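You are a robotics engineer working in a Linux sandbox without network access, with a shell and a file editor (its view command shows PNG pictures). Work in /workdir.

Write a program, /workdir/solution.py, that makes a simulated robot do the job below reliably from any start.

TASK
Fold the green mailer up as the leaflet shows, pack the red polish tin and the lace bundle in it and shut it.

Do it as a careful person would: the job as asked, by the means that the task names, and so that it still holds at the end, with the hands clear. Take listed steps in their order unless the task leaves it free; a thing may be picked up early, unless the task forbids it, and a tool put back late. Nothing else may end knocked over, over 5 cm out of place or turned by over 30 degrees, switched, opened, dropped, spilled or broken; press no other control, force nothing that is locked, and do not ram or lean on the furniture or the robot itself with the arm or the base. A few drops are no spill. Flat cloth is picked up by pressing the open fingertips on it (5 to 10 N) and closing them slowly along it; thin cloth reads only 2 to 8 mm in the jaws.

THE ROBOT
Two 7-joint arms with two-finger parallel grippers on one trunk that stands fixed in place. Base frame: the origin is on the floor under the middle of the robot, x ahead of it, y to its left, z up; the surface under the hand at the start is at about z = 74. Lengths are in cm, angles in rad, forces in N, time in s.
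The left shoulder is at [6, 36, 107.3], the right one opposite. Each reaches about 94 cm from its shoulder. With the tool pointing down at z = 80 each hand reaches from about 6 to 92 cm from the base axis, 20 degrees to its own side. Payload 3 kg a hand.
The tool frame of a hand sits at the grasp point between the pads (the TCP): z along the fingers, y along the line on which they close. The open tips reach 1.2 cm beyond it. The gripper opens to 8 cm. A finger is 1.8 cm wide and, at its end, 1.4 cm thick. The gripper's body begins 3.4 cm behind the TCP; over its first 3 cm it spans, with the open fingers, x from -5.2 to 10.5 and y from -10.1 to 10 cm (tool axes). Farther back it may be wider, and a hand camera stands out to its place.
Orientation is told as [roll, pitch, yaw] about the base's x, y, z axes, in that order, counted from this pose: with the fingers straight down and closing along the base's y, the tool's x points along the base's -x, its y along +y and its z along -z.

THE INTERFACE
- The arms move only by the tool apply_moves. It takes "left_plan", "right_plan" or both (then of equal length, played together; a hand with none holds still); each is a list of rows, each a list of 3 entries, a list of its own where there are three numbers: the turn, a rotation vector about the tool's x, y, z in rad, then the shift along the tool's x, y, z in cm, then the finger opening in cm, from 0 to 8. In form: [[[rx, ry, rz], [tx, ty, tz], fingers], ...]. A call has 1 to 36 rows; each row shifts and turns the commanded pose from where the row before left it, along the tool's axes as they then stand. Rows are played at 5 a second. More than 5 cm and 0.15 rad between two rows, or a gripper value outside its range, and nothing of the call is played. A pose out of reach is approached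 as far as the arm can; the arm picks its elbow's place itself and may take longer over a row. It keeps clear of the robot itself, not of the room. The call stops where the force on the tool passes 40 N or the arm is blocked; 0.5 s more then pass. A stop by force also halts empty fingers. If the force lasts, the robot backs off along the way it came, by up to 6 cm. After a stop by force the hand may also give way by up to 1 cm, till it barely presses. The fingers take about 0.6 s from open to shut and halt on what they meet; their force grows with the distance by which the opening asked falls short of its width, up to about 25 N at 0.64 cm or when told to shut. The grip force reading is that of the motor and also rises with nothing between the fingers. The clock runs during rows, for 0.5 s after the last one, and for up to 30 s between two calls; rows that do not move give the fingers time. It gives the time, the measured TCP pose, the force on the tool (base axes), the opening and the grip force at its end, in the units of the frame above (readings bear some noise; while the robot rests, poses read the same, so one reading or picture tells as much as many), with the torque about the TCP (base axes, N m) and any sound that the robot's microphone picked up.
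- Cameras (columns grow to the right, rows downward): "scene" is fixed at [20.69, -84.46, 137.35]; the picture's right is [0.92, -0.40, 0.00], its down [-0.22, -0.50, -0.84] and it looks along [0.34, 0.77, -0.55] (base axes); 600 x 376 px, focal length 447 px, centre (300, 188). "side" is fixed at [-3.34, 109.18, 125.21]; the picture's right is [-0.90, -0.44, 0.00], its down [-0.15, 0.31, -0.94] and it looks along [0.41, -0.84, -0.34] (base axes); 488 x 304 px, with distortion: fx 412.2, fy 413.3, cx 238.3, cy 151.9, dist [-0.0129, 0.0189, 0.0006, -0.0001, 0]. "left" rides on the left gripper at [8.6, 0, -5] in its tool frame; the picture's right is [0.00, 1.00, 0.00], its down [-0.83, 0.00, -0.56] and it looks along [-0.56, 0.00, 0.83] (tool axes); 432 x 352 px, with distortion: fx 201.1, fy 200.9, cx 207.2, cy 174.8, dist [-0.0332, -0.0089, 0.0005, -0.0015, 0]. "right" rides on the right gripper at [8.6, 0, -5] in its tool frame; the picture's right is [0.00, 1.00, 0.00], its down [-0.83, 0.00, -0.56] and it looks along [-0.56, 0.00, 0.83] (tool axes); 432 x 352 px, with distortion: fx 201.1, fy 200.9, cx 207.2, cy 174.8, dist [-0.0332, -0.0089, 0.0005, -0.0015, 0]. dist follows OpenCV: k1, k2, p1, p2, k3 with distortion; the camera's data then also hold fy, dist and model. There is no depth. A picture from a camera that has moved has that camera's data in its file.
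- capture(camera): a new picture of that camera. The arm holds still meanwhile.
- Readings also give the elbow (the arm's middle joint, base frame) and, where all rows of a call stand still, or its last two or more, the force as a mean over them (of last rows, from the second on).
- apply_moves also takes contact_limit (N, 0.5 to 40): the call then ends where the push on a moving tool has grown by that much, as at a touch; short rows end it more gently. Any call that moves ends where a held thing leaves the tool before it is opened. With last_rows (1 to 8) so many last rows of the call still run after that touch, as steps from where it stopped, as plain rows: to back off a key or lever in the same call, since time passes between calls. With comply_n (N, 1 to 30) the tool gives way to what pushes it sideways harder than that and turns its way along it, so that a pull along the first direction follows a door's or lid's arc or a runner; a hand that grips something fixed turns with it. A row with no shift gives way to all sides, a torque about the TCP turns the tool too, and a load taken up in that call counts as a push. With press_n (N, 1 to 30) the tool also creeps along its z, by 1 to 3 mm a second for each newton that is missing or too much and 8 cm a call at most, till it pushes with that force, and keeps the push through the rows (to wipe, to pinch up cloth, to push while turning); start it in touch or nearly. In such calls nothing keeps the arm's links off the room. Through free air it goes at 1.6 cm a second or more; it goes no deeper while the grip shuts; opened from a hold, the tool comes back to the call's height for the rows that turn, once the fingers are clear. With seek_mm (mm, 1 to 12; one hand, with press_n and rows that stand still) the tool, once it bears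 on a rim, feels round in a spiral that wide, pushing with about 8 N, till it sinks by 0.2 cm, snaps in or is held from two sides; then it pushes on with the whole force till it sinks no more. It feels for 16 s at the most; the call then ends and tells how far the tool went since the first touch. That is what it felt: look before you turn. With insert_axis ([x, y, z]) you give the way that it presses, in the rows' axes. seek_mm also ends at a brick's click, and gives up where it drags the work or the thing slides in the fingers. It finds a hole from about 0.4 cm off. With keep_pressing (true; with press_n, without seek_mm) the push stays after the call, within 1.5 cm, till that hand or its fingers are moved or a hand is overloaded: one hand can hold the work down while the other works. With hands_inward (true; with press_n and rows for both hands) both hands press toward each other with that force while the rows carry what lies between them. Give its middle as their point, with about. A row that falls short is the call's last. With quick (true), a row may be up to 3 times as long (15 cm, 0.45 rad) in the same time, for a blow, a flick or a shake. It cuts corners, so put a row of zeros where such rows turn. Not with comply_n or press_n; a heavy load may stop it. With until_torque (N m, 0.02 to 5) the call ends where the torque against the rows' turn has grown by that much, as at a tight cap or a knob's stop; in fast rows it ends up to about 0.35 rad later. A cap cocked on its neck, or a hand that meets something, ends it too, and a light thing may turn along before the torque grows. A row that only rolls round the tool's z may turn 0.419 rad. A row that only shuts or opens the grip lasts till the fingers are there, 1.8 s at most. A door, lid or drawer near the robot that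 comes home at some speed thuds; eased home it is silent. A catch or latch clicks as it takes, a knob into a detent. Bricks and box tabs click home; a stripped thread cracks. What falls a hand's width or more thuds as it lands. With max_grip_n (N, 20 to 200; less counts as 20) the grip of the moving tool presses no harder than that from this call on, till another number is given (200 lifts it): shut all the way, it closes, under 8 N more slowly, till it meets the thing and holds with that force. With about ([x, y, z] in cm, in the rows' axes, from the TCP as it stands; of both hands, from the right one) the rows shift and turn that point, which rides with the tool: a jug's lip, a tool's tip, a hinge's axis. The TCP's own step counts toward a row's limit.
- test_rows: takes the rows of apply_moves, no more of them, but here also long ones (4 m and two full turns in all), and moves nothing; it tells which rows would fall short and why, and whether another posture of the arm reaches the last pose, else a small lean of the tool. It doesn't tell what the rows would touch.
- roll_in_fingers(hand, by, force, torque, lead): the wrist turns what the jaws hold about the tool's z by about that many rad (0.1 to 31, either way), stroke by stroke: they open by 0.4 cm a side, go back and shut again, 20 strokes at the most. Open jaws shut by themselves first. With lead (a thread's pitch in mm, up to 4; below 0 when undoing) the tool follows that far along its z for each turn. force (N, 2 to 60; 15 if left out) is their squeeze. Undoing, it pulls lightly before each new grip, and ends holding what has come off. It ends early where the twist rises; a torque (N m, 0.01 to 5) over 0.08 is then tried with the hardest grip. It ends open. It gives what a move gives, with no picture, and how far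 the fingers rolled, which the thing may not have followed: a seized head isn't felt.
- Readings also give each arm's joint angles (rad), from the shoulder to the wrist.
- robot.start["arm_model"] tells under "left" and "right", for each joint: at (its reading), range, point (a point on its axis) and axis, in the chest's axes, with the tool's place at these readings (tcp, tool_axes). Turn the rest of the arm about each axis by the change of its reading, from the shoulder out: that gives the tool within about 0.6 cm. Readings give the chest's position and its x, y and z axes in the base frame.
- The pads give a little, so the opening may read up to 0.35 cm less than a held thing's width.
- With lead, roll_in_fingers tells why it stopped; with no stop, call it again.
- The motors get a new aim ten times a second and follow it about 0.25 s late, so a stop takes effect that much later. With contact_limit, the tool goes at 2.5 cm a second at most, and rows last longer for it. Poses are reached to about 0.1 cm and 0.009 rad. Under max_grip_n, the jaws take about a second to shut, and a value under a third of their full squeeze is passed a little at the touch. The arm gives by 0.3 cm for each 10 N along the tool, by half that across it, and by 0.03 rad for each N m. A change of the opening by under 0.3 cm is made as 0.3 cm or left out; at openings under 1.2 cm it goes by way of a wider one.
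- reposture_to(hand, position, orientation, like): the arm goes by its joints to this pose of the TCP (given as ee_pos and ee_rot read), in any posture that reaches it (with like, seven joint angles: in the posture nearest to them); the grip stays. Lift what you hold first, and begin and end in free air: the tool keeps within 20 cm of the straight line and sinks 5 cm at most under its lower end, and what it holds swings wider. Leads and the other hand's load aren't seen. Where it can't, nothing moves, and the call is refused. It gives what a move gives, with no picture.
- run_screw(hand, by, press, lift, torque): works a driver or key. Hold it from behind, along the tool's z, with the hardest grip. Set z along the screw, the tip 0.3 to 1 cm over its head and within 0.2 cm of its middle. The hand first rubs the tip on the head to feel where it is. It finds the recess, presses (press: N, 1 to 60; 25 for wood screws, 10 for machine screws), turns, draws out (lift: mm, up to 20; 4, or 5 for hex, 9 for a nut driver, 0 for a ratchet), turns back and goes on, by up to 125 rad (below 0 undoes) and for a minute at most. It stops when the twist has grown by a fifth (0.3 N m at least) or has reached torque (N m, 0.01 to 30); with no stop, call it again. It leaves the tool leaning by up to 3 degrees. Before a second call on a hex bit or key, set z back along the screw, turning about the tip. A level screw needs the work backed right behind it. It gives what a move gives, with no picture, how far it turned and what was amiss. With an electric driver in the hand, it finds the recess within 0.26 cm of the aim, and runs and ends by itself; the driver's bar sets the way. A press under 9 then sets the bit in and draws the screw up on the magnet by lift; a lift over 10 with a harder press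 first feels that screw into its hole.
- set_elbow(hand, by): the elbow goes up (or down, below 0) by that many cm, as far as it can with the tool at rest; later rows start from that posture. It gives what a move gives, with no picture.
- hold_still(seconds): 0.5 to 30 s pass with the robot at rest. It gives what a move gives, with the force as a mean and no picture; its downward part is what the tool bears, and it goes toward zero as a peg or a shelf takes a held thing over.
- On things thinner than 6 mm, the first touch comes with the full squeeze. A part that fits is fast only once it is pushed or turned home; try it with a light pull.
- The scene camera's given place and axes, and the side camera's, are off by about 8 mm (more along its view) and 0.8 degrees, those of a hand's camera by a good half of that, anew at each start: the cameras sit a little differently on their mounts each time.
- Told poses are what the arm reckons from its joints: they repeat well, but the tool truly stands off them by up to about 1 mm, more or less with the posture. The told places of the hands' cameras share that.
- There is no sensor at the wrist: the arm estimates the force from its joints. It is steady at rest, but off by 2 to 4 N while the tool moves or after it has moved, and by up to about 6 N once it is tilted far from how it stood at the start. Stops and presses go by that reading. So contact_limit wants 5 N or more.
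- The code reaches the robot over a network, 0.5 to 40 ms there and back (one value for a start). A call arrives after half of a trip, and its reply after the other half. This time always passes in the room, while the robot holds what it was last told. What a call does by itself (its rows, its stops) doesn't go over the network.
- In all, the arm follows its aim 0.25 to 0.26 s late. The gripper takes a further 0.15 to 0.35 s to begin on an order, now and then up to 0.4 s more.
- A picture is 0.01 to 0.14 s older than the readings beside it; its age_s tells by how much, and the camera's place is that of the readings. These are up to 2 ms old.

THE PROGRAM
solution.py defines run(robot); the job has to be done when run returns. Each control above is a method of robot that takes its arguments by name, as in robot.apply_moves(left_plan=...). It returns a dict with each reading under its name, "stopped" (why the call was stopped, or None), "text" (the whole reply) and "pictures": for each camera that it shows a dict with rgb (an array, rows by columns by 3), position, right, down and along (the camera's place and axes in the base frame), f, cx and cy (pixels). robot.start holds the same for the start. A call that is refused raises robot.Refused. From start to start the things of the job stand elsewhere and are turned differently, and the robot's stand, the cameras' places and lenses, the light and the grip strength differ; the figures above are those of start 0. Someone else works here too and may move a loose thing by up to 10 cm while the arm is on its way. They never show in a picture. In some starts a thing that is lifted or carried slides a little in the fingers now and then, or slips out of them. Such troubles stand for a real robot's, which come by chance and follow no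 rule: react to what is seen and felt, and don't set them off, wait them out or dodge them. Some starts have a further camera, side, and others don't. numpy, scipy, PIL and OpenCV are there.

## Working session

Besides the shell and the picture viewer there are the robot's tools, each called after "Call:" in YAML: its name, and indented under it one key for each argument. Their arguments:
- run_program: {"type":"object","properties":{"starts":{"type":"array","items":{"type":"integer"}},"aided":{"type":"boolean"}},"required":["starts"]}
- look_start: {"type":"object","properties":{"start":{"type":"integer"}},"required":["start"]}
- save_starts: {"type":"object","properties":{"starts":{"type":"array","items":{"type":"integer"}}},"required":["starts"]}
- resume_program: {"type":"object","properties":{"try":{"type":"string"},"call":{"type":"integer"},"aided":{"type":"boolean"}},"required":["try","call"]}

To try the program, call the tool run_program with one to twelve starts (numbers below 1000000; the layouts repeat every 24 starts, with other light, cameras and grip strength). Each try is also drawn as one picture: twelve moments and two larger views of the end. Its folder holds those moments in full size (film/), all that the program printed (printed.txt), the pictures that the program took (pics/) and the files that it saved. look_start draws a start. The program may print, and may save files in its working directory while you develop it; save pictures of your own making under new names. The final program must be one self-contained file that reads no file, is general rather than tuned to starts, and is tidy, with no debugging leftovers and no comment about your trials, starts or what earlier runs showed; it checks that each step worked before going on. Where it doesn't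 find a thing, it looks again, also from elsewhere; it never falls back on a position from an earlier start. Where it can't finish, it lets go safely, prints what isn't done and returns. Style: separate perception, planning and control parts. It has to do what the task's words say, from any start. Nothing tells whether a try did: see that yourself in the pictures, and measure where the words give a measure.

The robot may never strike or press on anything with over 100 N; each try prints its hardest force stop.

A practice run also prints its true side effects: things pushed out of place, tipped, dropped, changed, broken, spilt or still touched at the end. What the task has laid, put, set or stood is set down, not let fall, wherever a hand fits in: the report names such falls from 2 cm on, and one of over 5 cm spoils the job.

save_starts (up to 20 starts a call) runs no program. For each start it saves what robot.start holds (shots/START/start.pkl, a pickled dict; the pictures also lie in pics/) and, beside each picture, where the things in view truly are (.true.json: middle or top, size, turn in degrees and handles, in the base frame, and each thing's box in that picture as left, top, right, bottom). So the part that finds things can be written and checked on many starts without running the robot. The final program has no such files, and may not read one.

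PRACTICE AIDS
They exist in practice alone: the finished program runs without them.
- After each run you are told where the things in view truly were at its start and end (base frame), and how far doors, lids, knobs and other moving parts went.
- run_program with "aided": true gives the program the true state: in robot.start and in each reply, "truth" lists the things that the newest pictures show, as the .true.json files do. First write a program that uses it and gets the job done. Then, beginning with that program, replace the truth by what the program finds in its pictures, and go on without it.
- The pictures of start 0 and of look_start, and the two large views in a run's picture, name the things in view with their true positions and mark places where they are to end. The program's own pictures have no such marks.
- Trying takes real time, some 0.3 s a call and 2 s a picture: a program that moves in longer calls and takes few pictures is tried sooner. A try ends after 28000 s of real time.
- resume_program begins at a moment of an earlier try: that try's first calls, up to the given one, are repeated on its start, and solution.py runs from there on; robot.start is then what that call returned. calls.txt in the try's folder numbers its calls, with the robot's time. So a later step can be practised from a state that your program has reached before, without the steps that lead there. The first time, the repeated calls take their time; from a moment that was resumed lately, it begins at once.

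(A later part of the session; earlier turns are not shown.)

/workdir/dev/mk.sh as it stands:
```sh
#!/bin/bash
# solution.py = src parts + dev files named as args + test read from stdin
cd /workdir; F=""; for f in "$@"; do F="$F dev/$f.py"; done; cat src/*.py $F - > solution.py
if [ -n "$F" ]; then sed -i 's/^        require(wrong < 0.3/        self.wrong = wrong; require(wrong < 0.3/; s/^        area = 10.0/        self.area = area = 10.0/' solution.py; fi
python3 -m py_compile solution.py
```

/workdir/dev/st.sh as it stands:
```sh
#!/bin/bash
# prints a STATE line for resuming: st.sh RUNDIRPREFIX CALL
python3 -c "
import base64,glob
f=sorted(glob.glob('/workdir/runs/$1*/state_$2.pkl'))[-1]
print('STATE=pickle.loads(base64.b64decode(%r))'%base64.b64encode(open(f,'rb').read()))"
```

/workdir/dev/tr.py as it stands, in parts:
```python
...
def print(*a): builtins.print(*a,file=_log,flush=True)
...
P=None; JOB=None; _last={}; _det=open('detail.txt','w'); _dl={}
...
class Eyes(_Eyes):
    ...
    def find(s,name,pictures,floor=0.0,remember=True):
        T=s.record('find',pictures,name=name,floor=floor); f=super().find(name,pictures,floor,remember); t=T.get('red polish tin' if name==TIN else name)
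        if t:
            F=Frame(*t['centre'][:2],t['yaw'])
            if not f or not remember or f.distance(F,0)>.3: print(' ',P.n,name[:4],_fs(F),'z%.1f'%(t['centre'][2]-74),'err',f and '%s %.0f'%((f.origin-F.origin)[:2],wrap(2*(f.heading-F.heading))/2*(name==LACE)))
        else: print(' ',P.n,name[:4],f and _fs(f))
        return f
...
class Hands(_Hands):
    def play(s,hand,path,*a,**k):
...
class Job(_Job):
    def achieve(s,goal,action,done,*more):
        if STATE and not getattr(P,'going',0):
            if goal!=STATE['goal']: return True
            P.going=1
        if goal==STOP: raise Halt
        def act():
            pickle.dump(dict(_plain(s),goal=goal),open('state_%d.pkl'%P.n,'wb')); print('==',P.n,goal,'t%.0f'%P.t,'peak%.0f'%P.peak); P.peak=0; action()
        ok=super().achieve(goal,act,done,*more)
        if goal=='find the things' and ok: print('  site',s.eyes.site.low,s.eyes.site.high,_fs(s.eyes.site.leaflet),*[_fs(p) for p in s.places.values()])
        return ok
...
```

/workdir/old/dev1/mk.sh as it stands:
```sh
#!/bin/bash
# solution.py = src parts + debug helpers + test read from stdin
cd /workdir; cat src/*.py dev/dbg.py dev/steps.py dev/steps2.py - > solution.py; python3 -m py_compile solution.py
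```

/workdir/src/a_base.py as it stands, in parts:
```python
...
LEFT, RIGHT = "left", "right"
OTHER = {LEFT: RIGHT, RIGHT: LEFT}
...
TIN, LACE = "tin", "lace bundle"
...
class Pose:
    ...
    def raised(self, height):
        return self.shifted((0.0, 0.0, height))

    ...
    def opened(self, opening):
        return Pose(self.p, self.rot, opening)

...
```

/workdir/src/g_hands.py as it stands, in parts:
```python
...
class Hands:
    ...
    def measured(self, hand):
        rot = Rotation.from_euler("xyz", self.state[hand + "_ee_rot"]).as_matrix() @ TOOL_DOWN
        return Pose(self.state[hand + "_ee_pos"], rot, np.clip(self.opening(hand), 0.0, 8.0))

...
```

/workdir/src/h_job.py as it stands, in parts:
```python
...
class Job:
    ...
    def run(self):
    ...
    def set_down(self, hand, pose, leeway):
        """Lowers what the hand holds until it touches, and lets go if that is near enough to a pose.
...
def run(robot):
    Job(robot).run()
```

Call:
resume_program:
  try: "104_start1004"
  call: 50
  aided: true

```text
start 1004: the program ran to its end; ended at 385 s after 195 calls; force stops 0; side effects: wm box right inner is still touched; picture: runs/107_start1004/film.png
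truly, at the start (base frame, cm): green mailer middle [52.4, -9.2, 74.1], turned 29.0 degrees; red polish tin middle [65.8, 25.8, 75.0], turned -42.0 degrees; green mailer inside top [52.2, -8.8, 74.3], turned 29.0 degrees; lace bundle middle [55.7, -30.8, 74.8], turned 176.0 degrees; green mailer right lid wing middle [53.5, 11.4, 74.1], turned to 0.0 degrees (shut 90.0, open 0.0); green mailer right back ear middle [58.7, 4.2, 74.1], turned to 0.0 degrees (shut 90.0, open 0.0); green mailer left front ear middle [46.1, -22.6, 74.1], turned to -0.0 degrees (shut 90.0, open 0.0); green mailer right inner wall middle [69.8, 0.5, 74.1], turned to 0.0 degrees (shut 90.0, open 0.0); green mailer right wall top middle [66.8, -1.2, 74.1], turned to 0.0 degrees (shut 90.0, open 0.0); green mailer front wall middle [56.6, -16.9, 74.1], turned to 0.0 degrees (shut 90.0, open 0.0); green mailer right outer wall middle [63.7, -2.9, 74.1], turned to -0.0 degrees (shut 90.0, open 0.0); green mailer lid middle [43.9, 6.1, 74.1], turned to -0.0 degrees (shut 90.0, open 0.0); green mailer back wall middle [48.1, -1.5, 74.1], turned to -0.0 degrees (shut 90.0, open 0.0); green mailer tuck flap middle [39.9, 13.3, 74.1], turned to -0.0 degrees (shut 90.0, open 0.0); green mailer left outer wall middle [41.0, -15.5, 74.1], turned to -0.0 degrees (shut 90.0, open 0.0); green mailer left wall top middle [37.9, -17.2, 74.1], turned to -0.0 degrees (shut 90.0, open 0.0)
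truly, at the end (base frame, cm): green mailer middle [45.3, 6.6, 74.2], turned -58.0 degrees; red polish tin middle [66.8, 38.9, 75.0], turned -42.0 degrees; green mailer inside top [45.6, 6.9, 74.3], turned -58.0 degrees; lace bundle middle [55.2, -36.2, 74.8], turned 176.0 degrees; green mailer right inner wall middle [55.1, -9.0, 77.8], turned to 33.9 degrees (shut 90.0, open 0.0); green mailer right wall top middle [54.0, -7.2, 75.2], turned to 12.4 degrees (shut 90.0, open 0.0); green mailer right outer wall middle [52.2, -4.3, 74.6], turned to 8.2 degrees (shut 90.0, open 0.0); green mailer right back ear middle [58.6, 0.8, 75.8], turned to 0.3 degrees (shut 90.0, open 0.0); green mailer right front ear middle [44.3, -8.1, 74.3], turned to 1.2 degrees (shut 90.0, open 0.0); green mailer right lid wing middle [64.3, 5.5, 80.7], turned to 0.3 degrees (shut 90.0, open 0.0); green mailer back wall middle [52.3, 11.0, 75.9], turned to 33.5 degrees (shut 90.0, open 0.0); green mailer front wall middle [37.8, 2.0, 74.3], turned to 1.3 degrees (shut 90.0, open 0.0); green mailer left lid wing middle [52.6, 24.2, 80.7], turned to 0.0 degrees (shut 90.0, open 0.0); green mailer lid middle [58.4, 14.9, 80.7], turned to 0.7 degrees (shut 90.0, open 0.0); green mailer tuck flap middle [64.2, 18.5, 85.3], turned to 1.4 degrees (shut 90.0, open 0.0); green mailer left back ear middle [45.8, 21.1, 75.8], turned to 0.0 degrees (shut 90.0, open 0.0)
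truly, parts that move: green mailer right lid wing turns from 90 (shut) to 0 (open) degrees: 0 at the start, 0 to 0.3 on the way, 0.3 at the end; green mailer right back ear turns from 90 (shut) to 0 (open) degrees: 0 at the start, 0 to 0.3 on the way, 0.3 at the end; green mailer left front ear turns from 90 (shut) to 0 (open) degrees: -0 at the start, -0 to -0 on the way, 0 at the end; green mailer right inner wall turns from 90 (shut) to 0 (open) degrees: 0 at the start, 0 to 45.9 on the way, 33.9 at the end; green mailer right wall top turns from 90 (shut) to 0 (open) degrees: 0 at the start, 0 to 20.4 on the way, 12.4 at the end; green mailer front wall turns from 90 (shut) to 0 (open) degrees: 0 at the start, 0 to 2.8 on the way, 1.3 at the end; green mailer right outer wall turns from 90 (shut) to 0 (open) degrees: -0 at the start, -0 to 16.1 on the way, 8.2 at the end; green mailer lid turns from 90 (shut) to 0 (open) degrees: -0 at the start, -0 to 10.4 on the way, 0.7 at the end
```

```bash
cd /workdir && cat runs/107_start1004/log.txt; grep "set_down" runs/107_start1004/detail.txt
```

```text
== 50 find the things t66 peak0
  cal True 12 [-0.07 -0.04] -0.1
  98 lace (55.7,-30.8,176) z0.8 err [-0.06 -0.51] 1
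  site [ 34.5 -72.5] [105.   64.5] (84.7,-47.0,1) (45.0,7.0,32) (45.0,7.0,32) (45.0,7.0,32) (53.0,8.0,2) (53.0,8.0,7) (53.0,8.0,7) (53.0,8.0,7)
== 98 break the back crease t128 peak4
  103 see -0.10,-0.07,-0.1 w0.01  |  | (52.4,-9.2,119) 
  158 see -0.08,-0.08,-0.0 w0.00  |  | (52.4,-9.2,119)  L[ 0 -2  0]/5.58 R[ 1  1 -2]/7.99
  164 see -0.08,-0.09,0.0 w0.00  |  | (52.4,-9.2,119)  L[ 6  1 14]/5.56 R[ 1  1 -2]/7.99
  191 see 0.16,-0.16,0.1 w0.00  | lwt=14 | (45.5,-1.7,33) 
  202 see -0.11,-0.16,0.2 w0.00  | liw=9 | (45.5,-1.7,33)  L[ 2  1 -1]/5.58 R[-1  1 -1]/7.99
  208 see -0.11,-0.14,0.1 w0.00  |  | (45.5,-1.7,33)  L[ 2  2 14]/5.58 R[-1  1  0]/7.99
  228 see 0.08,-0.09,-0.0 w0.00  | riw=26 rwt=19 row=8 | (45.4,6.7,32)  R[ 0 -3 -1]/0.29
  245 see 0.09,0.13,0.1 w0.00  | riw=34 rwt=12 bw=34 | (45.3,6.6,32)  R[ 0 -2 -2]/0.29
halt 245
end 245 t385 peak20
120 set_down:1977/set_aside R*(-24.7,10.9,1.8)F[0 1 0]/2.29  box0.1,0.1,0  
121 set_down:1980/set_aside R*(-24.7,10.9,1.8)F[0 1 0]/3.10  box0.1,0.1,0  
122 set_down:1984/set_aside R*(-24.6,11.0,4.3)F[ 1  1 -2]/3.10  box0.1,0.1,0  
123 set_down:1985/set_aside R*(-24.6,11.0,4.3)F[ 1  1 -2]/0.00  box0.1,0.1,0  
124 set_down:1988/set_aside R*(-24.7,11.0,9.8)F[ 0  3 -3]/3.10  box0.1,0.1,0  
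142 set_down:1977/set_aside L*(35.1,-36.0,1.9)F[0 0 0]/5.24  box0.1,0.1,0  
143 set_down:1980/set_aside L*(35.1,-36.0,1.9)F[0 0 0]/6.14  box0.1,0.1,0  
144 set_down:1984/set_aside L*(35.1,-35.9,4.4)F[-1 -1 -2]/6.14  box0.1,0.1,0  
145 set_down:1985/set_aside L*(35.1,-35.9,4.4)F[-1 -1 -2]/0.00  box0.1,0.1,0  
146 set_down:1988/set_aside L*(35.2,-36.0,9.9)F[ 0 -2 -2]/6.08  box0.1,0.0,0  
```

```bash
cd /workdir && sed -i "s/not getattr(P,'going',0)/not P.__dict__.get('going')/" dev/tr.py && { dev/st.sh 104_start1004 50; cat <<'EOF'
def experiment(j):
    H=j.hands; H.aim={h:H.measured(h) for h in OTHER}; h=RIGHT
    j.holding[h]=LACE; j.trail=[H.aim[h].raised(-0.1)]
    print(j.set_down(h,H.aim[h],1.5)); j.find(LACE,h); print(P.fresh.get('lace bundle')['centre'])
EOF
} | dev/mk.sh tr
```

```text
(no output)
```

Call:
resume_program:
  try: "104_start1004"
  call: 73
  aided: true

```text
start 1004: the program ran to its end; ended at 118 s after 11 calls; force stops 0; side effects: none; picture: runs/108_start1004/film.png
truly, at the start (base frame, cm): green mailer middle [52.4, -9.2, 74.1], turned 29.0 degrees; red polish tin middle [65.8, 25.8, 75.0], turned -42.0 degrees; green mailer inside top [52.2, -8.8, 74.3], turned 29.0 degrees; lace bundle middle [55.7, -30.8, 74.8], turned 176.0 degrees; green mailer right lid wing middle [53.5, 11.4, 74.1], turned to 0.0 degrees (shut 90.0, open 0.0); green mailer right back ear middle [58.7, 4.2, 74.1], turned to 0.0 degrees (shut 90.0, open 0.0); green mailer left front ear middle [46.1, -22.6, 74.1], turned to -0.0 degrees (shut 90.0, open 0.0); green mailer right inner wall middle [69.8, 0.5, 74.1], turned to 0.0 degrees (shut 90.0, open 0.0); green mailer right wall top middle [66.8, -1.2, 74.1], turned to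 0.0 degrees (shut 90.0, open 0.0); green mailer front wall middle [56.6, -16.9, 74.1], turned to 0.0 degrees (shut 90.0, open 0.0); green mailer right outer wall middle [63.7, -2.9, 74.1], turned to -0.0 degrees (shut 90.0, open 0.0); green mailer lid middle [43.9, 6.1, 74.1], turned to -0.0 degrees (shut 90.0, open 0.0); green mailer back wall middle [48.1, -1.5, 74.1], turned to -0.0 degrees (shut 90.0, open 0.0); green mailer tuck flap middle [39.9, 13.3, 74.1], turned to -0.0 degrees (shut 90.0, open 0.0); green mailer left outer wall middle [41.0, -15.5, 74.1], turned to -0.0 degrees (shut 90.0, open 0.0); green mailer left wall top middle [37.9, -17.2, 74.1], turned to -0.0 degrees (shut 90.0, open 0.0)
truly, at the end (base frame, cm): green mailer middle [52.4, -9.2, 74.1], turned 29.0 degrees; red polish tin middle [65.8, 25.8, 75.0], turned -42.0 degrees; green mailer inside top [52.2, -8.8, 74.3], turned 29.0 degrees; lace bundle middle [55.3, -35.7, 74.8], turned 176.0 degrees; green mailer left front ear middle [46.1, -22.6, 74.1], turned to -0.0 degrees (shut 90.0, open 0.0); green mailer front wall middle [56.6, -16.9, 74.1], turned to 0.0 degrees (shut 90.0, open 0.0); green mailer left outer wall middle [41.0, -15.5, 74.1], turned to -0.0 degrees (shut 90.0, open 0.0); green mailer left wall top middle [37.9, -17.2, 74.1], turned to -0.0 degrees (shut 90.0, open 0.0); green mailer left inner wall middle [34.9, -18.8, 74.1], turned to -0.0 degrees (shut 90.0, open 0.0); green mailer right front ear middle [67.1, -11.0, 74.1], turned to -0.0 degrees (shut 90.0, open 0.0); green mailer left back ear middle [37.7, -7.4, 74.1], turned to 0.0 degrees (shut 90.0, open 0.0); green mailer right outer wall middle [63.7, -2.9, 74.1], turned to -0.0 degrees (shut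 90.0, open 0.0); green mailer back wall middle [48.1, -1.5, 74.1], turned to -0.0 degrees (shut 90.0, open 0.0); green mailer right wall top middle [66.8, -1.2, 74.1], turned to 0.0 degrees (shut 90.0, open 0.0); leaflet middle [94.2, -47.3, 87.3], turned -88.0 degrees; green mailer right inner wall middle [69.8, 0.5, 74.1], turned to 0.0 degrees (shut 90.0, open 0.0)
truly, parts that move: green mailer right lid wing turns from 90 (shut) to 0 (open) degrees: 0 at the start, 0 to 0 on the way, 0 at the end; green mailer right back ear turns from 90 (shut) to 0 (open) degrees: 0 at the start, 0 to 0 on the way, 0 at the end; green mailer left front ear turns from 90 (shut) to 0 (open) degrees: -0 at the start, -0 to -0 on the way, -0 at the end; green mailer right inner wall turns from 90 (shut) to 0 (open) degrees: 0 at the start, 0 to 0 on the way, 0 at the end; green mailer right wall top turns from 90 (shut) to 0 (open) degrees: 0 at the start, 0 to 0 on the way, 0 at the end; green mailer front wall turns from 90 (shut) to 0 (open) degrees: 0 at the start, 0 to 0 on the way, 0 at the end; green mailer right outer wall turns from 90 (shut) to 0 (open) degrees: -0 at the start, -0 to -0 on the way, -0 at the end; green mailer lid turns from 90 (shut) to 0 (open) degrees: -0 at the start, -0 to -0 on the way, -0 at the end
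```

```bash
cd /workdir && cat runs/108_start1004/log.txt runs/108_start1004/detail.txt; { dev/st.sh 104_start1000 48; cat <<'EOF'
STOP="raise the front wall"
def experiment(j):
    H=j.hands; H.aim={h:H.measured(h) for h in OTHER}; j.run()
EOF
} | dev/mk.sh tr
```

```text
True
[55.3, -35.7, 74.8]
end 61 t118 peak3
51 set_down:1977/experiment R*(-24.5,10.8,1.8)F[0 1 0]/2.32  box0.1,0.0,0  
52 set_down:1980/experiment R*(-24.5,10.8,1.8)F[0 1 0]/3.13  box0.1,0.0,0  
53 set_down:1984/experiment R*(-24.5,10.8,4.3)F[ 1  3 -1]/3.13  box0.1,0.0,0  
54 set_down:1985/experiment R*(-24.5,10.8,4.3)F[1 3 0]/2.32  box0.1,0.0,0  
55 set_down:1977/experiment R*(-24.5,10.8,1.8)F[0 1 2]/2.32  box0.1,0.0,0  
56 set_down:1980/experiment R*(-24.5,10.8,1.8)F[0 1 2]/3.13  box0.1,0.0,0  
57 set_down:1982/experiment R*(-24.5,10.8,1.2)F[-2  1  2]/3.13  box0.1,0.0,0  
58 set_down:1984/experiment R*(-24.5,10.8,4.2)F[0 2 0]/3.13  box0.1,0.0,0  
59 set_down:1985/experiment R*(-24.5,10.8,4.2)F[0 2 0]/0.00  box0.1,0.0,0  
60 set_down:1988/experiment R*(-24.5,10.8,9.8)F[ 0  2 -1]/3.10  box0.1,0.0,0  
```

Call:
resume_program:
  try: "103_start1000"
  call: 61
  aided: true

```text
start 1000: the program ran to its end; ended at 270 s after 113 calls; force stops 1, the hardest at 40 N; side effects: wm box right inner is still touched; picture: runs/109_start1000/film.png
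truly, at the start (base frame, cm): green mailer middle [44.8, 4.0, 74.1], turned -105.0 degrees; red polish tin middle [38.6, 31.1, 75.0], turned -117.0 degrees; green mailer inside top [45.2, 3.9, 74.3], turned -105.0 degrees; lace bundle middle [30.0, -27.6, 74.8], turned -136.0 degrees; leaflet middle [65.7, -38.3, 87.3], turned -72.0 degrees; green mailer right lid wing middle [58.9, -11.1, 74.1], turned to 0.0 degrees (shut 90.0, open 0.0); green mailer left inner wall middle [49.9, 23.3, 74.1], turned to 0.0 degrees (shut 90.0, open 0.0); green mailer left wall top middle [49.0, 20.0, 74.1], turned to 0.0 degrees (shut 90.0, open 0.0); green mailer right back ear middle [50.1, -9.8, 74.1], turned to 0.0 degrees (shut 90.0, open 0.0); green mailer left outer wall middle [48.1, 16.6, 74.1], turned to -0.0 degrees (shut 90.0, open 0.0); green mailer left front ear middle [39.5, 17.8, 74.1], turned to -0.0 degrees (shut 90.0, open 0.0); green mailer lid middle [61.7, -0.5, 74.1], turned to -0.0 degrees (shut 90.0, open 0.0); green mailer tuck flap middle [69.6, -2.6, 74.1], turned to -0.0 degrees (shut 90.0, open 0.0); green mailer left back ear middle [56.3, 13.4, 74.1], turned to 0.0 degrees (shut 90.0, open 0.0); green mailer right inner wall middle [39.7, -15.2, 74.1], turned to 0.0 degrees (shut 90.0, open 0.0); green mailer right wall top middle [40.6, -11.9, 74.1], turned to 0.0 degrees (shut 90.0, open 0.0)
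truly, at the end (base frame, cm): green mailer middle [39.2, 3.8, 74.2], turned -73.0 degrees; red polish tin middle [39.9, 48.0, 75.0], turned -117.0 degrees; green mailer inside top [39.6, 4.0, 74.3], turned -73.0 degrees; lace bundle middle [39.7, -45.1, 74.8], turned -146.0 degrees; green mailer right inner wall middle [44.7, -13.9, 77.5], turned to 33.8 degrees (shut 90.0, open 0.0); green mailer right wall top middle [44.1, -11.9, 74.9], turned to 15.1 degrees (shut 90.0, open 0.0); green mailer right outer wall middle [43.1, -8.6, 74.5], turned to 5.7 degrees (shut 90.0, open 0.0); green mailer right back ear middle [50.6, -5.2, 75.8], turned to 0.3 degrees (shut 90.0, open 0.0); green mailer right front ear middle [34.5, -10.2, 74.3], turned to 1.4 degrees (shut 90.0, open 0.0); green mailer right lid wing middle [57.3, -2.1, 80.7], turned to 0.0 degrees (shut 90.0, open 0.0); green mailer back wall middle [47.2, 6.3, 75.9], turned to 33.3 degrees (shut 90.0, open 0.0); green mailer front wall middle [30.8, 1.2, 74.2], turned to 1.3 degrees (shut 90.0, open 0.0); green mailer lid middle [54.0, 8.4, 80.7], turned to 0.7 degrees (shut 90.0, open 0.0); green mailer left lid wing middle [50.8, 18.9, 80.7], turned to 0.1 degrees (shut 90.0, open 0.0); green mailer left back ear middle [43.5, 17.7, 75.8], turned to 0.2 degrees (shut 90.0, open 0.0); green mailer tuck flap middle [60.5, 10.4, 85.3], turned to 1.4 degrees (shut 90.0, open 0.0)
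truly, parts that move: green mailer right lid wing turns from 90 (shut) to 0 (open) degrees: 0 at the start, 0 to 0 on the way, 0 at the end; green mailer left inner wall turns from 90 (shut) to 0 (open) degrees: 0 at the start, 0 to 0 on the way, 0 at the end; green mailer left wall top turns from 90 (shut) to 0 (open) degrees: 0 at the start, 0 to 0 on the way, -0 at the end; green mailer right back ear turns from 90 (shut) to 0 (open) degrees: 0 at the start, 0 to 0.3 on the way, 0.3 at the end; green mailer left outer wall turns from 90 (shut) to 0 (open) degrees: -0 at the start, -0 to 0.1 on the way, 0 at the end; green mailer left front ear turns from 90 (shut) to 0 (open) degrees: -0 at the start, -0 to -0 on the way, 0 at the end; green mailer lid turns from 90 (shut) to 0 (open) degrees: -0 at the start, -0 to 10.7 on the way, 0.7 at the end; green mailer tuck flap turns from 90 (shut) to 0 (open) degrees: -0 at the start, -0 to 4.1 on the way, 1.4 at the end
```

```bash
cd /workdir && cat runs/109_start1000/log.txt
```

```text
== 48 break the back crease t102 peak0
  55 see 0.05,0.06,-0.1 w0.00  |  | (44.8,4.0,-15) 
  118 see -0.11,0.14,-0.1 w0.01  |  | (44.8,4.0,-15)  L[1 0 1]/5.60 R[ 0  0 -1]/8.00
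  124 see -0.14,0.12,0.3 w0.00  |  | (44.8,4.0,-15)  L[-4  1 12]/5.59 R[-1  1 -2]/8.00
   ! 127 stopped in row 9 (left hand): the force on the tool passed its limit at 40 N (the readings are from after the 
  146 see 0.02,-0.01,0.0 w0.00  | riw=26 rwt=22 row=6 | (39.4,3.8,17)  R[ 1 -1 -1]/0.29
  161 see 0.08,0.08,0.2 w0.00  | riw=34 rwt=15 bw=33 | (39.2,3.8,17)  R[ 0 -1 -2]/0.29
halt 161
end 161 t270 peak20
```

```bash
cd /workdir && { dev/st.sh 093_start102 457; cat <<'EOF'
STOP="fold the tuck flap"
def experiment(j):
    H=j.hands; H.aim={h:H.measured(h) for h in OTHER}
    real=j.set_down; play=H.play; seen=set()
    def fake(hand,pose,leeway):
        name=j.holding[hand]
        if leeway==0.7 and name not in seen:
            seen.add(name)
            def shut(h,path,*a,**k):
                k.pop('max_grip_n',None)
                return play(h,[p.opened(0.0) for p in (path if isinstance(path,list) else [path])],*a,**k)
            H.play=shut
        try: return real(hand,pose,leeway)
        finally: H.play=play
    j.set_down=fake; j.run()
EOF
} | dev/mk.sh tr
```

```text
(no output)
```

Call:
resume_program:
  try: "093_start102"
  call: 457
  aided: true

```text
start 102: the program ran to its end; ended at 764 s after 0 calls; force stops 0; side effects: wm box front is still touched; picture: runs/110_start102/film.png
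truly, at the start (base frame, cm): green mailer middle [60.2, 6.4, 74.1], turned -107.0 degrees; red polish tin middle [39.2, 31.8, 75.0], turned 134.0 degrees; green mailer inside top [60.6, 6.3, 74.3], turned -107.0 degrees; lace bundle middle [63.4, -25.1, 74.8], turned -164.0 degrees; green mailer right inner wall middle [54.5, -12.6, 74.1], turned to 0.0 degrees (shut 90.0, open 0.0); green mailer right wall top middle [55.5, -9.4, 74.1], turned to 0.0 degrees (shut 90.0, open 0.0); green mailer right back ear middle [65.1, -7.5, 74.1], turned to 0.0 degrees (shut 90.0, open 0.0); green mailer left front ear middle [55.4, 20.4, 74.1], turned to -0.0 degrees (shut 90.0, open 0.0); green mailer right outer wall middle [56.5, -6.0, 74.1], turned to -0.0 degrees (shut 90.0, open 0.0); green mailer right lid wing middle [73.8, -9.2, 74.1], turned to 0.0 degrees (shut 90.0, open 0.0); green mailer left inner wall middle [65.9, 25.5, 74.1], turned to 0.0 degrees (shut 90.0, open 0.0); leaflet middle [84.1, -40.2, 87.3], turned -96.0 degrees; green mailer left wall top middle [65.0, 22.2, 74.1], turned to 0.0 degrees (shut 90.0, open 0.0); green mailer left outer wall middle [64.0, 18.9, 74.1], turned to -0.0 degrees (shut 90.0, open 0.0); green mailer right front ear middle [48.5, -2.6, 74.1], turned to -0.0 degrees (shut 90.0, open 0.0); green mailer front wall middle [51.8, 9.0, 74.1], turned to 0.0 degrees (shut 90.0, open 0.0)
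truly, at the end (base frame, cm): green mailer middle [53.0, 8.0, 74.2], turned -83.0 degrees; red polish tin middle [43.0, 48.0, 75.0], turned 135.0 degrees; green mailer inside top [53.4, 8.1, 74.3], turned -83.0 degrees; lace bundle middle [58.2, -35.8, 74.8], turned -165.0 degrees; green mailer left front ear middle [48.6, 17.1, 77.2], turned to 89.5 degrees (shut 90.0, open 0.0); green mailer left inner wall middle [51.8, 17.1, 77.4], turned to 89.9 degrees (shut 90.0, open 0.0); green mailer left outer wall middle [51.7, 17.8, 77.3], turned to 89.6 degrees (shut 90.0, open 0.0); green mailer left wall top middle [51.8, 17.5, 80.5], turned to 89.4 degrees (shut 90.0, open 0.0); green mailer front wall middle [47.4, 7.3, 77.3], turned to 90.0 degrees (shut 90.0, open 0.0); green mailer left back ear middle [54.9, 17.9, 77.2], turned to 89.5 degrees (shut 90.0, open 0.0); green mailer back wall middle [58.6, 8.7, 77.3], turned to 89.4 degrees (shut 90.0, open 0.0); green mailer left lid wing middle [57.3, 19.7, 86.0], turned to 0.1 degrees (shut 90.0, open 0.0); green mailer lid middle [58.7, 8.7, 86.0], turned to -0.0 degrees (shut 90.0, open 0.0); green mailer right front ear middle [51.0, -1.8, 77.2], turned to 89.5 degrees (shut 90.0, open 0.0); green mailer right inner wall middle [54.1, -1.0, 77.4], turned to 89.4 degrees (shut 90.0, open 0.0); green mailer right wall top middle [54.2, -1.4, 80.5], turned to 89.9 degrees (shut 90.0, open 0.0)
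truly, parts that move: green mailer right inner wall turns from 90 (shut) to 0 (open) degrees: 0 at the start, 0 to 132 on the way, 89.4 at the end; green mailer right wall top turns from 90 (shut) to 0 (open) degrees: 0 at the start, -0.2 to 91.1 on the way, 89.9 at the end; green mailer right back ear turns from 90 (shut) to 0 (open) degrees: 0 at the start, -57.4 to 162.5 on the way, 89.5 at the end; green mailer left front ear turns from 90 (shut) to 0 (open) degrees: -0 at the start, -0 to 162.1 on the way, 89.5 at the end; green mailer right outer wall turns from 90 (shut) to 0 (open) degrees: -0 at the start, -12.2 to 90.5 on the way, 89.6 at the end; green mailer right lid wing turns from 90 (shut) to 0 (open) degrees: 0 at the start, 0 to 0.2 on the way, 0.2 at the end; green mailer left inner wall turns from 90 (shut) to 0 (open) degrees: 0 at the start, -0.1 to 123.9 on the way, 89.9 at the end; green mailer left wall top turns from 90 (shut) to 0 (open) degrees: 0 at the start, -0.1 to 90.7 on the way, 89.4 at the end
```

```bash
cd /workdir && cat runs/110_start102/log.txt; grep "set_down\|put_back" runs/110_start102/detail.txt | cut -c1-120
```

```text
ll last):
  File "solution.py", line 2248, in run
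    try: (globals().get('experiment') or (lambda j: j.run()))(JOB)
         ~~~~~~~~~~~~~~~~~~~~~~~~~~~~~~~~~~~~~~~~~~~~~~~~~~~~^^^^^
  File "solution.py", line 2267, in experiment
    j.set_down=fake; j.run()
                     ~~~~~^^
  File "solution.py", line 1505, in run
    if not self.achieve(goal, action, done):
           ~~~~~~~~~~~~^^^^^^^^^^^^^^^^^^^^
  File "solution.py", line 2233, in achieve
    ok=super().achieve(goal,act,done,*more)
  File "solution.py", line 1515, in achieve
    action()
    ~~~~~~^^
  File "solution.py", line 2232, in act
    pickle.dump(dict(_plain(s),goal=goal),open('state_%d.pkl'%P.n,'wb')); print('==',P.n,goal,'t%.0f'%P.t,'peak%.0f'%P.peak); P.peak=0; action()
    ~~~~~~~~~~~^^^^^^^^^^^^^^^^^^^^^^^^^^^^^^^^^^^^^^^^^^^^^^^^^^^^^^^^^
AttributeError: Can't get local object 'experiment.<locals>.fake'

end 457 t764 peak0
```

```bash
cd /workdir && sed -i 's/j.set_down=fake; j.run()/Job.set_down=lambda s,*a: fake(*a); j.run()/' solution.py && tail -3 solution.py
```

```text
        try: return real(hand,pose,leeway)
        finally: H.play=play
    Job.set_down=lambda s,*a: fake(*a); j.run()
```

Call:
resume_program:
  try: "093_start102"
  call: 457
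  aided: true

```text
start 102: the program ran to its end; ended at 1054 s after 213 calls; force stops 0; side effects: none; picture: runs/111_start102/film.png
truly, at the start (base frame, cm): green mailer middle [60.2, 6.4, 74.1], turned -107.0 degrees; red polish tin middle [39.2, 31.8, 75.0], turned 134.0 degrees; green mailer inside top [60.6, 6.3, 74.3], turned -107.0 degrees; lace bundle middle [63.4, -25.1, 74.8], turned -164.0 degrees; green mailer right inner wall middle [54.5, -12.6, 74.1], turned to 0.0 degrees (shut 90.0, open 0.0); green mailer right wall top middle [55.5, -9.4, 74.1], turned to 0.0 degrees (shut 90.0, open 0.0); green mailer right back ear middle [65.1, -7.5, 74.1], turned to 0.0 degrees (shut 90.0, open 0.0); green mailer left front ear middle [55.4, 20.4, 74.1], turned to -0.0 degrees (shut 90.0, open 0.0); green mailer right outer wall middle [56.5, -6.0, 74.1], turned to -0.0 degrees (shut 90.0, open 0.0); green mailer right lid wing middle [73.8, -9.2, 74.1], turned to 0.0 degrees (shut 90.0, open 0.0); green mailer left inner wall middle [65.9, 25.5, 74.1], turned to 0.0 degrees (shut 90.0, open 0.0); leaflet middle [84.1, -40.2, 87.3], turned -96.0 degrees; green mailer left wall top middle [65.0, 22.2, 74.1], turned to 0.0 degrees (shut 90.0, open 0.0); green mailer left outer wall middle [64.0, 18.9, 74.1], turned to -0.0 degrees (shut 90.0, open 0.0); green mailer right front ear middle [48.5, -2.6, 74.1], turned to -0.0 degrees (shut 90.0, open 0.0); green mailer front wall middle [51.8, 9.0, 74.1], turned to 0.0 degrees (shut 90.0, open 0.0)
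truly, at the end (base frame, cm): green mailer middle [52.7, 8.0, 74.1], turned -84.0 degrees; red polish tin middle [50.9, 11.2, 75.3], turned 142.0 degrees; green mailer inside top [53.1, 8.1, 74.3], turned -84.0 degrees; lace bundle middle [53.7, 5.5, 75.1], turned -137.0 degrees; green mailer tuck flap middle [58.5, 8.7, 94.2], turned to 0.9 degrees (shut 90.0, open 0.0); green mailer lid middle [58.4, 8.7, 85.9], turned to 0.0 degrees (shut 90.0, open 0.0); green mailer left lid wing middle [57.2, 19.6, 86.0], turned to 0.1 degrees (shut 90.0, open 0.0); green mailer right lid wing middle [59.6, -2.3, 86.0], turned to 0.2 degrees (shut 90.0, open 0.0); green mailer left wall top middle [51.7, 17.5, 80.5], turned to 89.4 degrees (shut 90.0, open 0.0); green mailer right wall top middle [53.8, -1.4, 80.5], turned to 89.9 degrees (shut 90.0, open 0.0); green mailer back wall middle [58.4, 8.7, 77.3], turned to 89.5 degrees (shut 90.0, open 0.0); green mailer front wall middle [47.1, 7.4, 77.3], turned to 90.1 degrees (shut 90.0, open 0.0); green mailer left inner wall middle [51.7, 17.1, 77.4], turned to 90.0 degrees (shut 90.0, open 0.0); green mailer right inner wall middle [53.7, -1.0, 77.4], turned to 89.5 degrees (shut 90.0, open 0.0); green mailer left outer wall middle [51.6, 17.8, 77.3], turned to 89.6 degrees (shut 90.0, open 0.0); green mailer right outer wall middle [53.8, -1.7, 77.3], turned to 89.6 degrees (shut 90.0, open 0.0)
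truly, parts that move: green mailer right inner wall turns from 90 (shut) to 0 (open) degrees: 0 at the start, 0 to 89.5 on the way, 89.5 at the end; green mailer right wall top turns from 90 (shut) to 0 (open) degrees: 0 at the start, 0 to 89.9 on the way, 89.9 at the end; green mailer right back ear turns from 90 (shut) to 0 (open) degrees: 0 at the start, 0 to 0 on the way, 0 at the end; green mailer left front ear turns from 90 (shut) to 0 (open) degrees: -0 at the start, -0 to -0 on the way, -0 at the end; green mailer right outer wall turns from 90 (shut) to 0 (open) degrees: -0 at the start, -0 to 90.4 on the way, 89.6 at the end; green mailer right lid wing turns from 90 (shut) to 0 (open) degrees: 0 at the start, 0 to 0.2 on the way, 0.2 at the end; green mailer left inner wall turns from 90 (shut) to 0 (open) degrees: 0 at the start, 0 to 90 on the way, 90 at the end; green mailer left wall top turns from 90 (shut) to 0 (open) degrees: 0 at the start, 0 to 89.4 on the way, 89.4 at the end
```

```bash
cd /workdir && cat runs/111_start102/log.txt; grep "set_down\|put_back" runs/111_start102/detail.txt | cut -c1-110
```

```text
== 457 pack the lace bundle t764 peak0
  465 see -0.04,0.08,0.3 w0.00  | rwt=90 lwt=89 bw=89 fw=90 riw=89 liw=90 row=90 low=90 | (53.0,8.0,7) 
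  contents (0, 0) 0
  471 lace (58.2,-35.8,-165) z0.8 err [-0.34  0.05] 0
  473 lace (58.2,-35.8,-165) z0.8 err [-0.33  0.04] 0
  475 lace (58.2,-35.8,-165) z0.8 err [-0.44  0.02] -0
  481 lace (50.0,-16.5,-138) z12.4 err [-0.35 -0.12] 0
  484 see -0.16,0.06,0.2 w0.00  |  | (53.0,8.0,7)  R[1 3 0]/2.30
Trying to pack the lace bundle: the lace bundle clings to a finger.
== 511 pack the lace bundle t844 peak9
  517 see -0.11,0.05,-0.0 w0.00  |  | (52.9,8.0,7) 
  contents (0, 0) 0
  523 lace (58.2,-35.6,-166) z0.8 err [-0.36  0.05] 0
  525 lace (58.2,-35.6,-166) z0.8 err [-0.39  0.03] 0
  527 lace (58.2,-35.6,-166) z0.8 err [-0.49  0.01] 0
   ! 531 stopped in row 3 (right hand): the held thing left the tool; the commanded pose is now the measured one
Trying to pack the lace bundle: the lace bundle slipped out of the fingers.
== 536 pack the lace bundle t873 peak4
  542 see -0.04,0.03,0.1 w0.00  |  | (52.9,8.0,7) 
  contents (0, 0) 0
  548 lace (57.3,-33.7,-163) z0.8 err [-0.32 -0.01] -0
  550 lace (57.3,-33.7,-163) z0.8 err [-0.32 -0.01] -0
  552 lace (57.3,-33.7,-163) z0.8 err [-0.46 -0.05] -0
  558 lace (49.7,-16.6,-137) z12.4 err [-0.24 -0.  ] -0
  561 see -0.15,0.03,0.0 w0.00  |  | (52.9,8.0,7)  R[1 2 0]/2.30
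  576 see -0.10,-0.00,0.1 w0.00  |  | (52.7,8.1,6) 
  contents (1, -1) 24
== 576 pack the tin t925 peak5
  582 see -0.09,0.00,0.1 w0.00  |  | (52.7,8.1,6) 
  contents (1, -1) 24
  600 tin (40.5,32.7,141) z12.5 err [ 0.12 -0.1 ] 0
  603 see -0.02,0.01,0.3 w0.20  |  | (52.7,8.1,6)  L[-1  0 -1]/5.23
Trying to pack the tin: the tin clings to a finger.
== 630 pack the tin t1002 peak8
  636 see -0.09,0.00,0.2 w0.00  |  | (52.7,8.0,6) 
  contents (1, -1) 23
  652 tin (40.5,32.8,141) z12.5 err [ 0.1  -0.15] 0
  655 see -0.01,0.03,0.4 w0.19  |  | (52.7,8.0,6)  L[0 1 0]/5.23
  670 see -0.08,0.01,0.2 w0.00  |  | (52.7,8.0,6) 
  contents (2, 1) 52
halt 670
end 670 t1054 peak4
487 shut:2263/set_down R*(-2.3,-4.5,3.4)F[0 2 1]/2.30  box0.2,-0.1,-0  
488 shut:2263/set_down R*(-2.3,-4.5,3.4)F[0 2 1]/2.30  box0.2,-0.1,-0  
489 shut:2263/set_down R*(-2.3,-4.6,4.3)F[ 1  2 -2]/2.30  box0.1,-0.1,-0  
490 shut:2263/set_down R*(-2.3,-4.6,4.3)F[ 1  2 -2]/2.30  box0.1,-0.1,-0  
491 shut:2263/set_down R*(-2.3,-4.5,3.4)F[1 2 0]/2.30  box0.1,-0.1,-0  
492 shut:2263/set_down R*(-2.3,-4.6,3.4)F[1 2 0]/2.30  box0.1,-0.1,-0  
493 shut:2263/set_down R*(-2.2,-4.6,3.1)F[-2  0  8]/2.30  box0.1,-0.1,-0  
494 shut:2263/set_down R*(-2.3,-4.6,4.3)F[ 1  4 -1]/2.30  box0.1,-0.1,-0  
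495 shut:2263/set_down R*(-2.3,-4.6,4.3)F[ 1  4 -1]/2.30  box0.1,-0.1,-0  
496 shut:2263/set_down R*(-2.3,-4.6,3.3)F[3 2 1]/2.30  box0.1,-0.1,-0  
497 shut:2263/set_down R*(-2.3,-4.6,3.3)F[3 2 1]/2.30  box0.1,-0.1,-0  
498 shut:2263/set_down R*(-2.3,-4.5,3.1)F[1 1 9]/2.30  box0.1,-0.1,-0  
499 shut:2263/set_down R*(-2.3,-4.6,4.3)F[2 4 0]/2.30  box0.1,-0.1,-0  
500 shut:2263/set_down R*(-2.3,-4.6,4.3)F[ 2  4 -1]/2.30  box0.1,-0.1,-0  
502 put_back:1995/release R*(-3.8,-44.4,4.5)F[1 1 0]/2.30  box0.1,-0.0,-0  
503 set_down:1977/fake R*(-3.8,-44.4,1.6)F[2 2 2]/2.30  box0.1,-0.0,-0  
504 set_down:1980/fake R*(-3.8,-44.4,1.6)F[2 2 2]/3.12  box0.1,-0.0,-0  
505 set_down:1984/fake R*(-3.8,-44.4,4.1)F[1 2 0]/3.12  box0.1,-0.0,-0  
506 set_down:1985/fake R*(-3.8,-44.4,4.1)F[1 2 0]/0.00  box0.1,-0.0,-0  
507 set_down:1988/fake R*(-3.8,-44.5,9.6)F[ 2  2 -1]/3.08  box0.1,-0.0,-0  
508 put_back:1997/release R*(-3.8,-44.4,9.6)F[ 3  1 -2]/3.08  box0.1,-0.0,-0  
533 put_back:1997/release R*(-5.3,-39.0,4.5)F[1 3 2]/0.00  box0.1,-0.0,0  
564 set_down:1977/fake R*(-2.3,-4.7,3.3)F[0 2 0]/2.30  box0.1,-0.0,-0  
565 set_down:1980/fake R*(-2.3,-4.7,3.3)F[0 2 0]/3.08  box-0.1,0.0,-1  
566 set_down:1984/fake R*(-2.2,-4.7,4.2)F[ 1  2 -1]/3.08  box-0.1,0.0,-1  
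567 set_down:1985/fake R*(-2.2,-4.7,4.2)F[ 1  2 -1]/0.00  box-0.1,0.0,-1  
568 set_down:1988/fake R*(-2.3,-4.7,11.3)F[0 2 0]/3.08  box-0.1,0.0,-1  
606 shut:2263/set_down L*(-1.1,3.4,3.5)F[1 1 0]/5.23  box0.0,-0.0,-0  
607 shut:2263/set_down L*(-1.1,3.4,3.5)F[1 1 1]/5.23  box0.0,-0.0,-0  
608 shut:2263/set_down L*(-1.1,3.4,4.4)F[-1 -1  0]/5.23  box0.0,-0.0,-0  
609 shut:2263/set_down L*(-1.1,3.4,4.4)F[-1 -1  0]/5.23  box0.0,-0.0,-0  
610 shut:2263/set_down L*(-1.1,3.4,3.5)F[-1  0  0]/5.23  box0.0,-0.0,-0  
611 shut:2263/set_down L*(-1.1,3.4,3.5)F[-1  0  0]/5.23  box0.0,-0.0,-0  
612 shut:2263/set_down L*(-1.1,3.4,3.2)F[0 1 6]/5.23  box0.0,-0.0,-0  
613 shut:2263/set_down L*(-1.1,3.4,4.4)F[ 0 -1 -1]/5.23  box0.0,-0.0,-0  
614 shut:2263/set_down L*(-1.1,3.4,4.4)F[ 0 -1 -1]/5.23  box0.0,-0.0,-0  
615 shut:2263/set_down L*(-1.1,3.4,3.5)F[0 0 0]/5.23  box0.0,-0.0,-0  
616 shut:2263/set_down L*(-1.1,3.4,3.5)F[0 0 0]/5.23  box0.0,-0.0,-0  
617 shut:2263/set_down L*(-1.1,3.4,3.1)F[0 0 7]/5.23  box0.0,-0.0,-0  
618 shut:2263/set_down L*(-1.1,3.4,4.4)F[2 0 0]/5.23  box0.0,-0.0,-0  
619 shut:2263/set_down L*(-1.1,3.4,4.4)F[2 1 0]/5.23  box0.0,-0.0,-0  
621 put_back:1995/release L*(-4.7,40.7,4.7)F[-1  1  2]/5.23  box0.0,-0.0,-0  
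622 set_down:1977/fake L*(-4.7,40.6,1.9)F[0 1 1]/5.23  box0.0,-0.0,-0  
623 set_down:1980/fake L*(-4.7,40.6,1.9)F[0 0 1]/6.12  box0.0,-0.0,-0  
624 set_down:1984/fake L*(-4.7,40.6,4.3)F[1 0 0]/6.12  box0.0,-0.0,-0  
625 set_down:1985/fake L*(-4.7,40.6,4.3)F[1 0 0]/0.00  box0.0,-0.0,-0  
626 set_down:1988/fake L*(-4.7,40.6,9.8)F[0 0 0]/6.12  box0.0,-0.0,-0  
627 put_back:1997/release L*(-4.7,40.6,9.8)F[0 0 0]/6.12  box0.0,-0.0,-0  
658 set_down:1977/fake L*(-1.2,3.4,3.4)F[1 0 2]/5.23  box0.0,-0.0,-0  
659 set_down:1980/fake L*(-1.1,3.4,3.4)F[1 0 2]/6.12  box0.0,-0.0,-0  
660 set_down:1984/fake L*(-1.1,3.4,4.4)F[-1 -1  2]/6.12  box0.0,-0.0,-0  
661 set_down:1985/fake L*(-1.1,3.4,4.4)F[-1 -1  2]/0.00  box0.0,-0.0,-0  
662 set_down:1988/fake L*(-1.1,3.5,11.5)F[-1  0  1]/6.12  box0.0,-0.0,-0  
```

```bash
cd /workdir && cp -r src bak/src_m && dev/mk.sh </dev/null && md5sum solution.py && awk 'length>120' solution.py | wc -l && grep -n "came_along\|truth\|open(" solution.py; python3 -m pyflakes solution.py 2>&1 | head
```

```text
fe416c888034dbbb98612a3dec0b5ba8  solution.py
0
python3.13: No module named pyflakes
```

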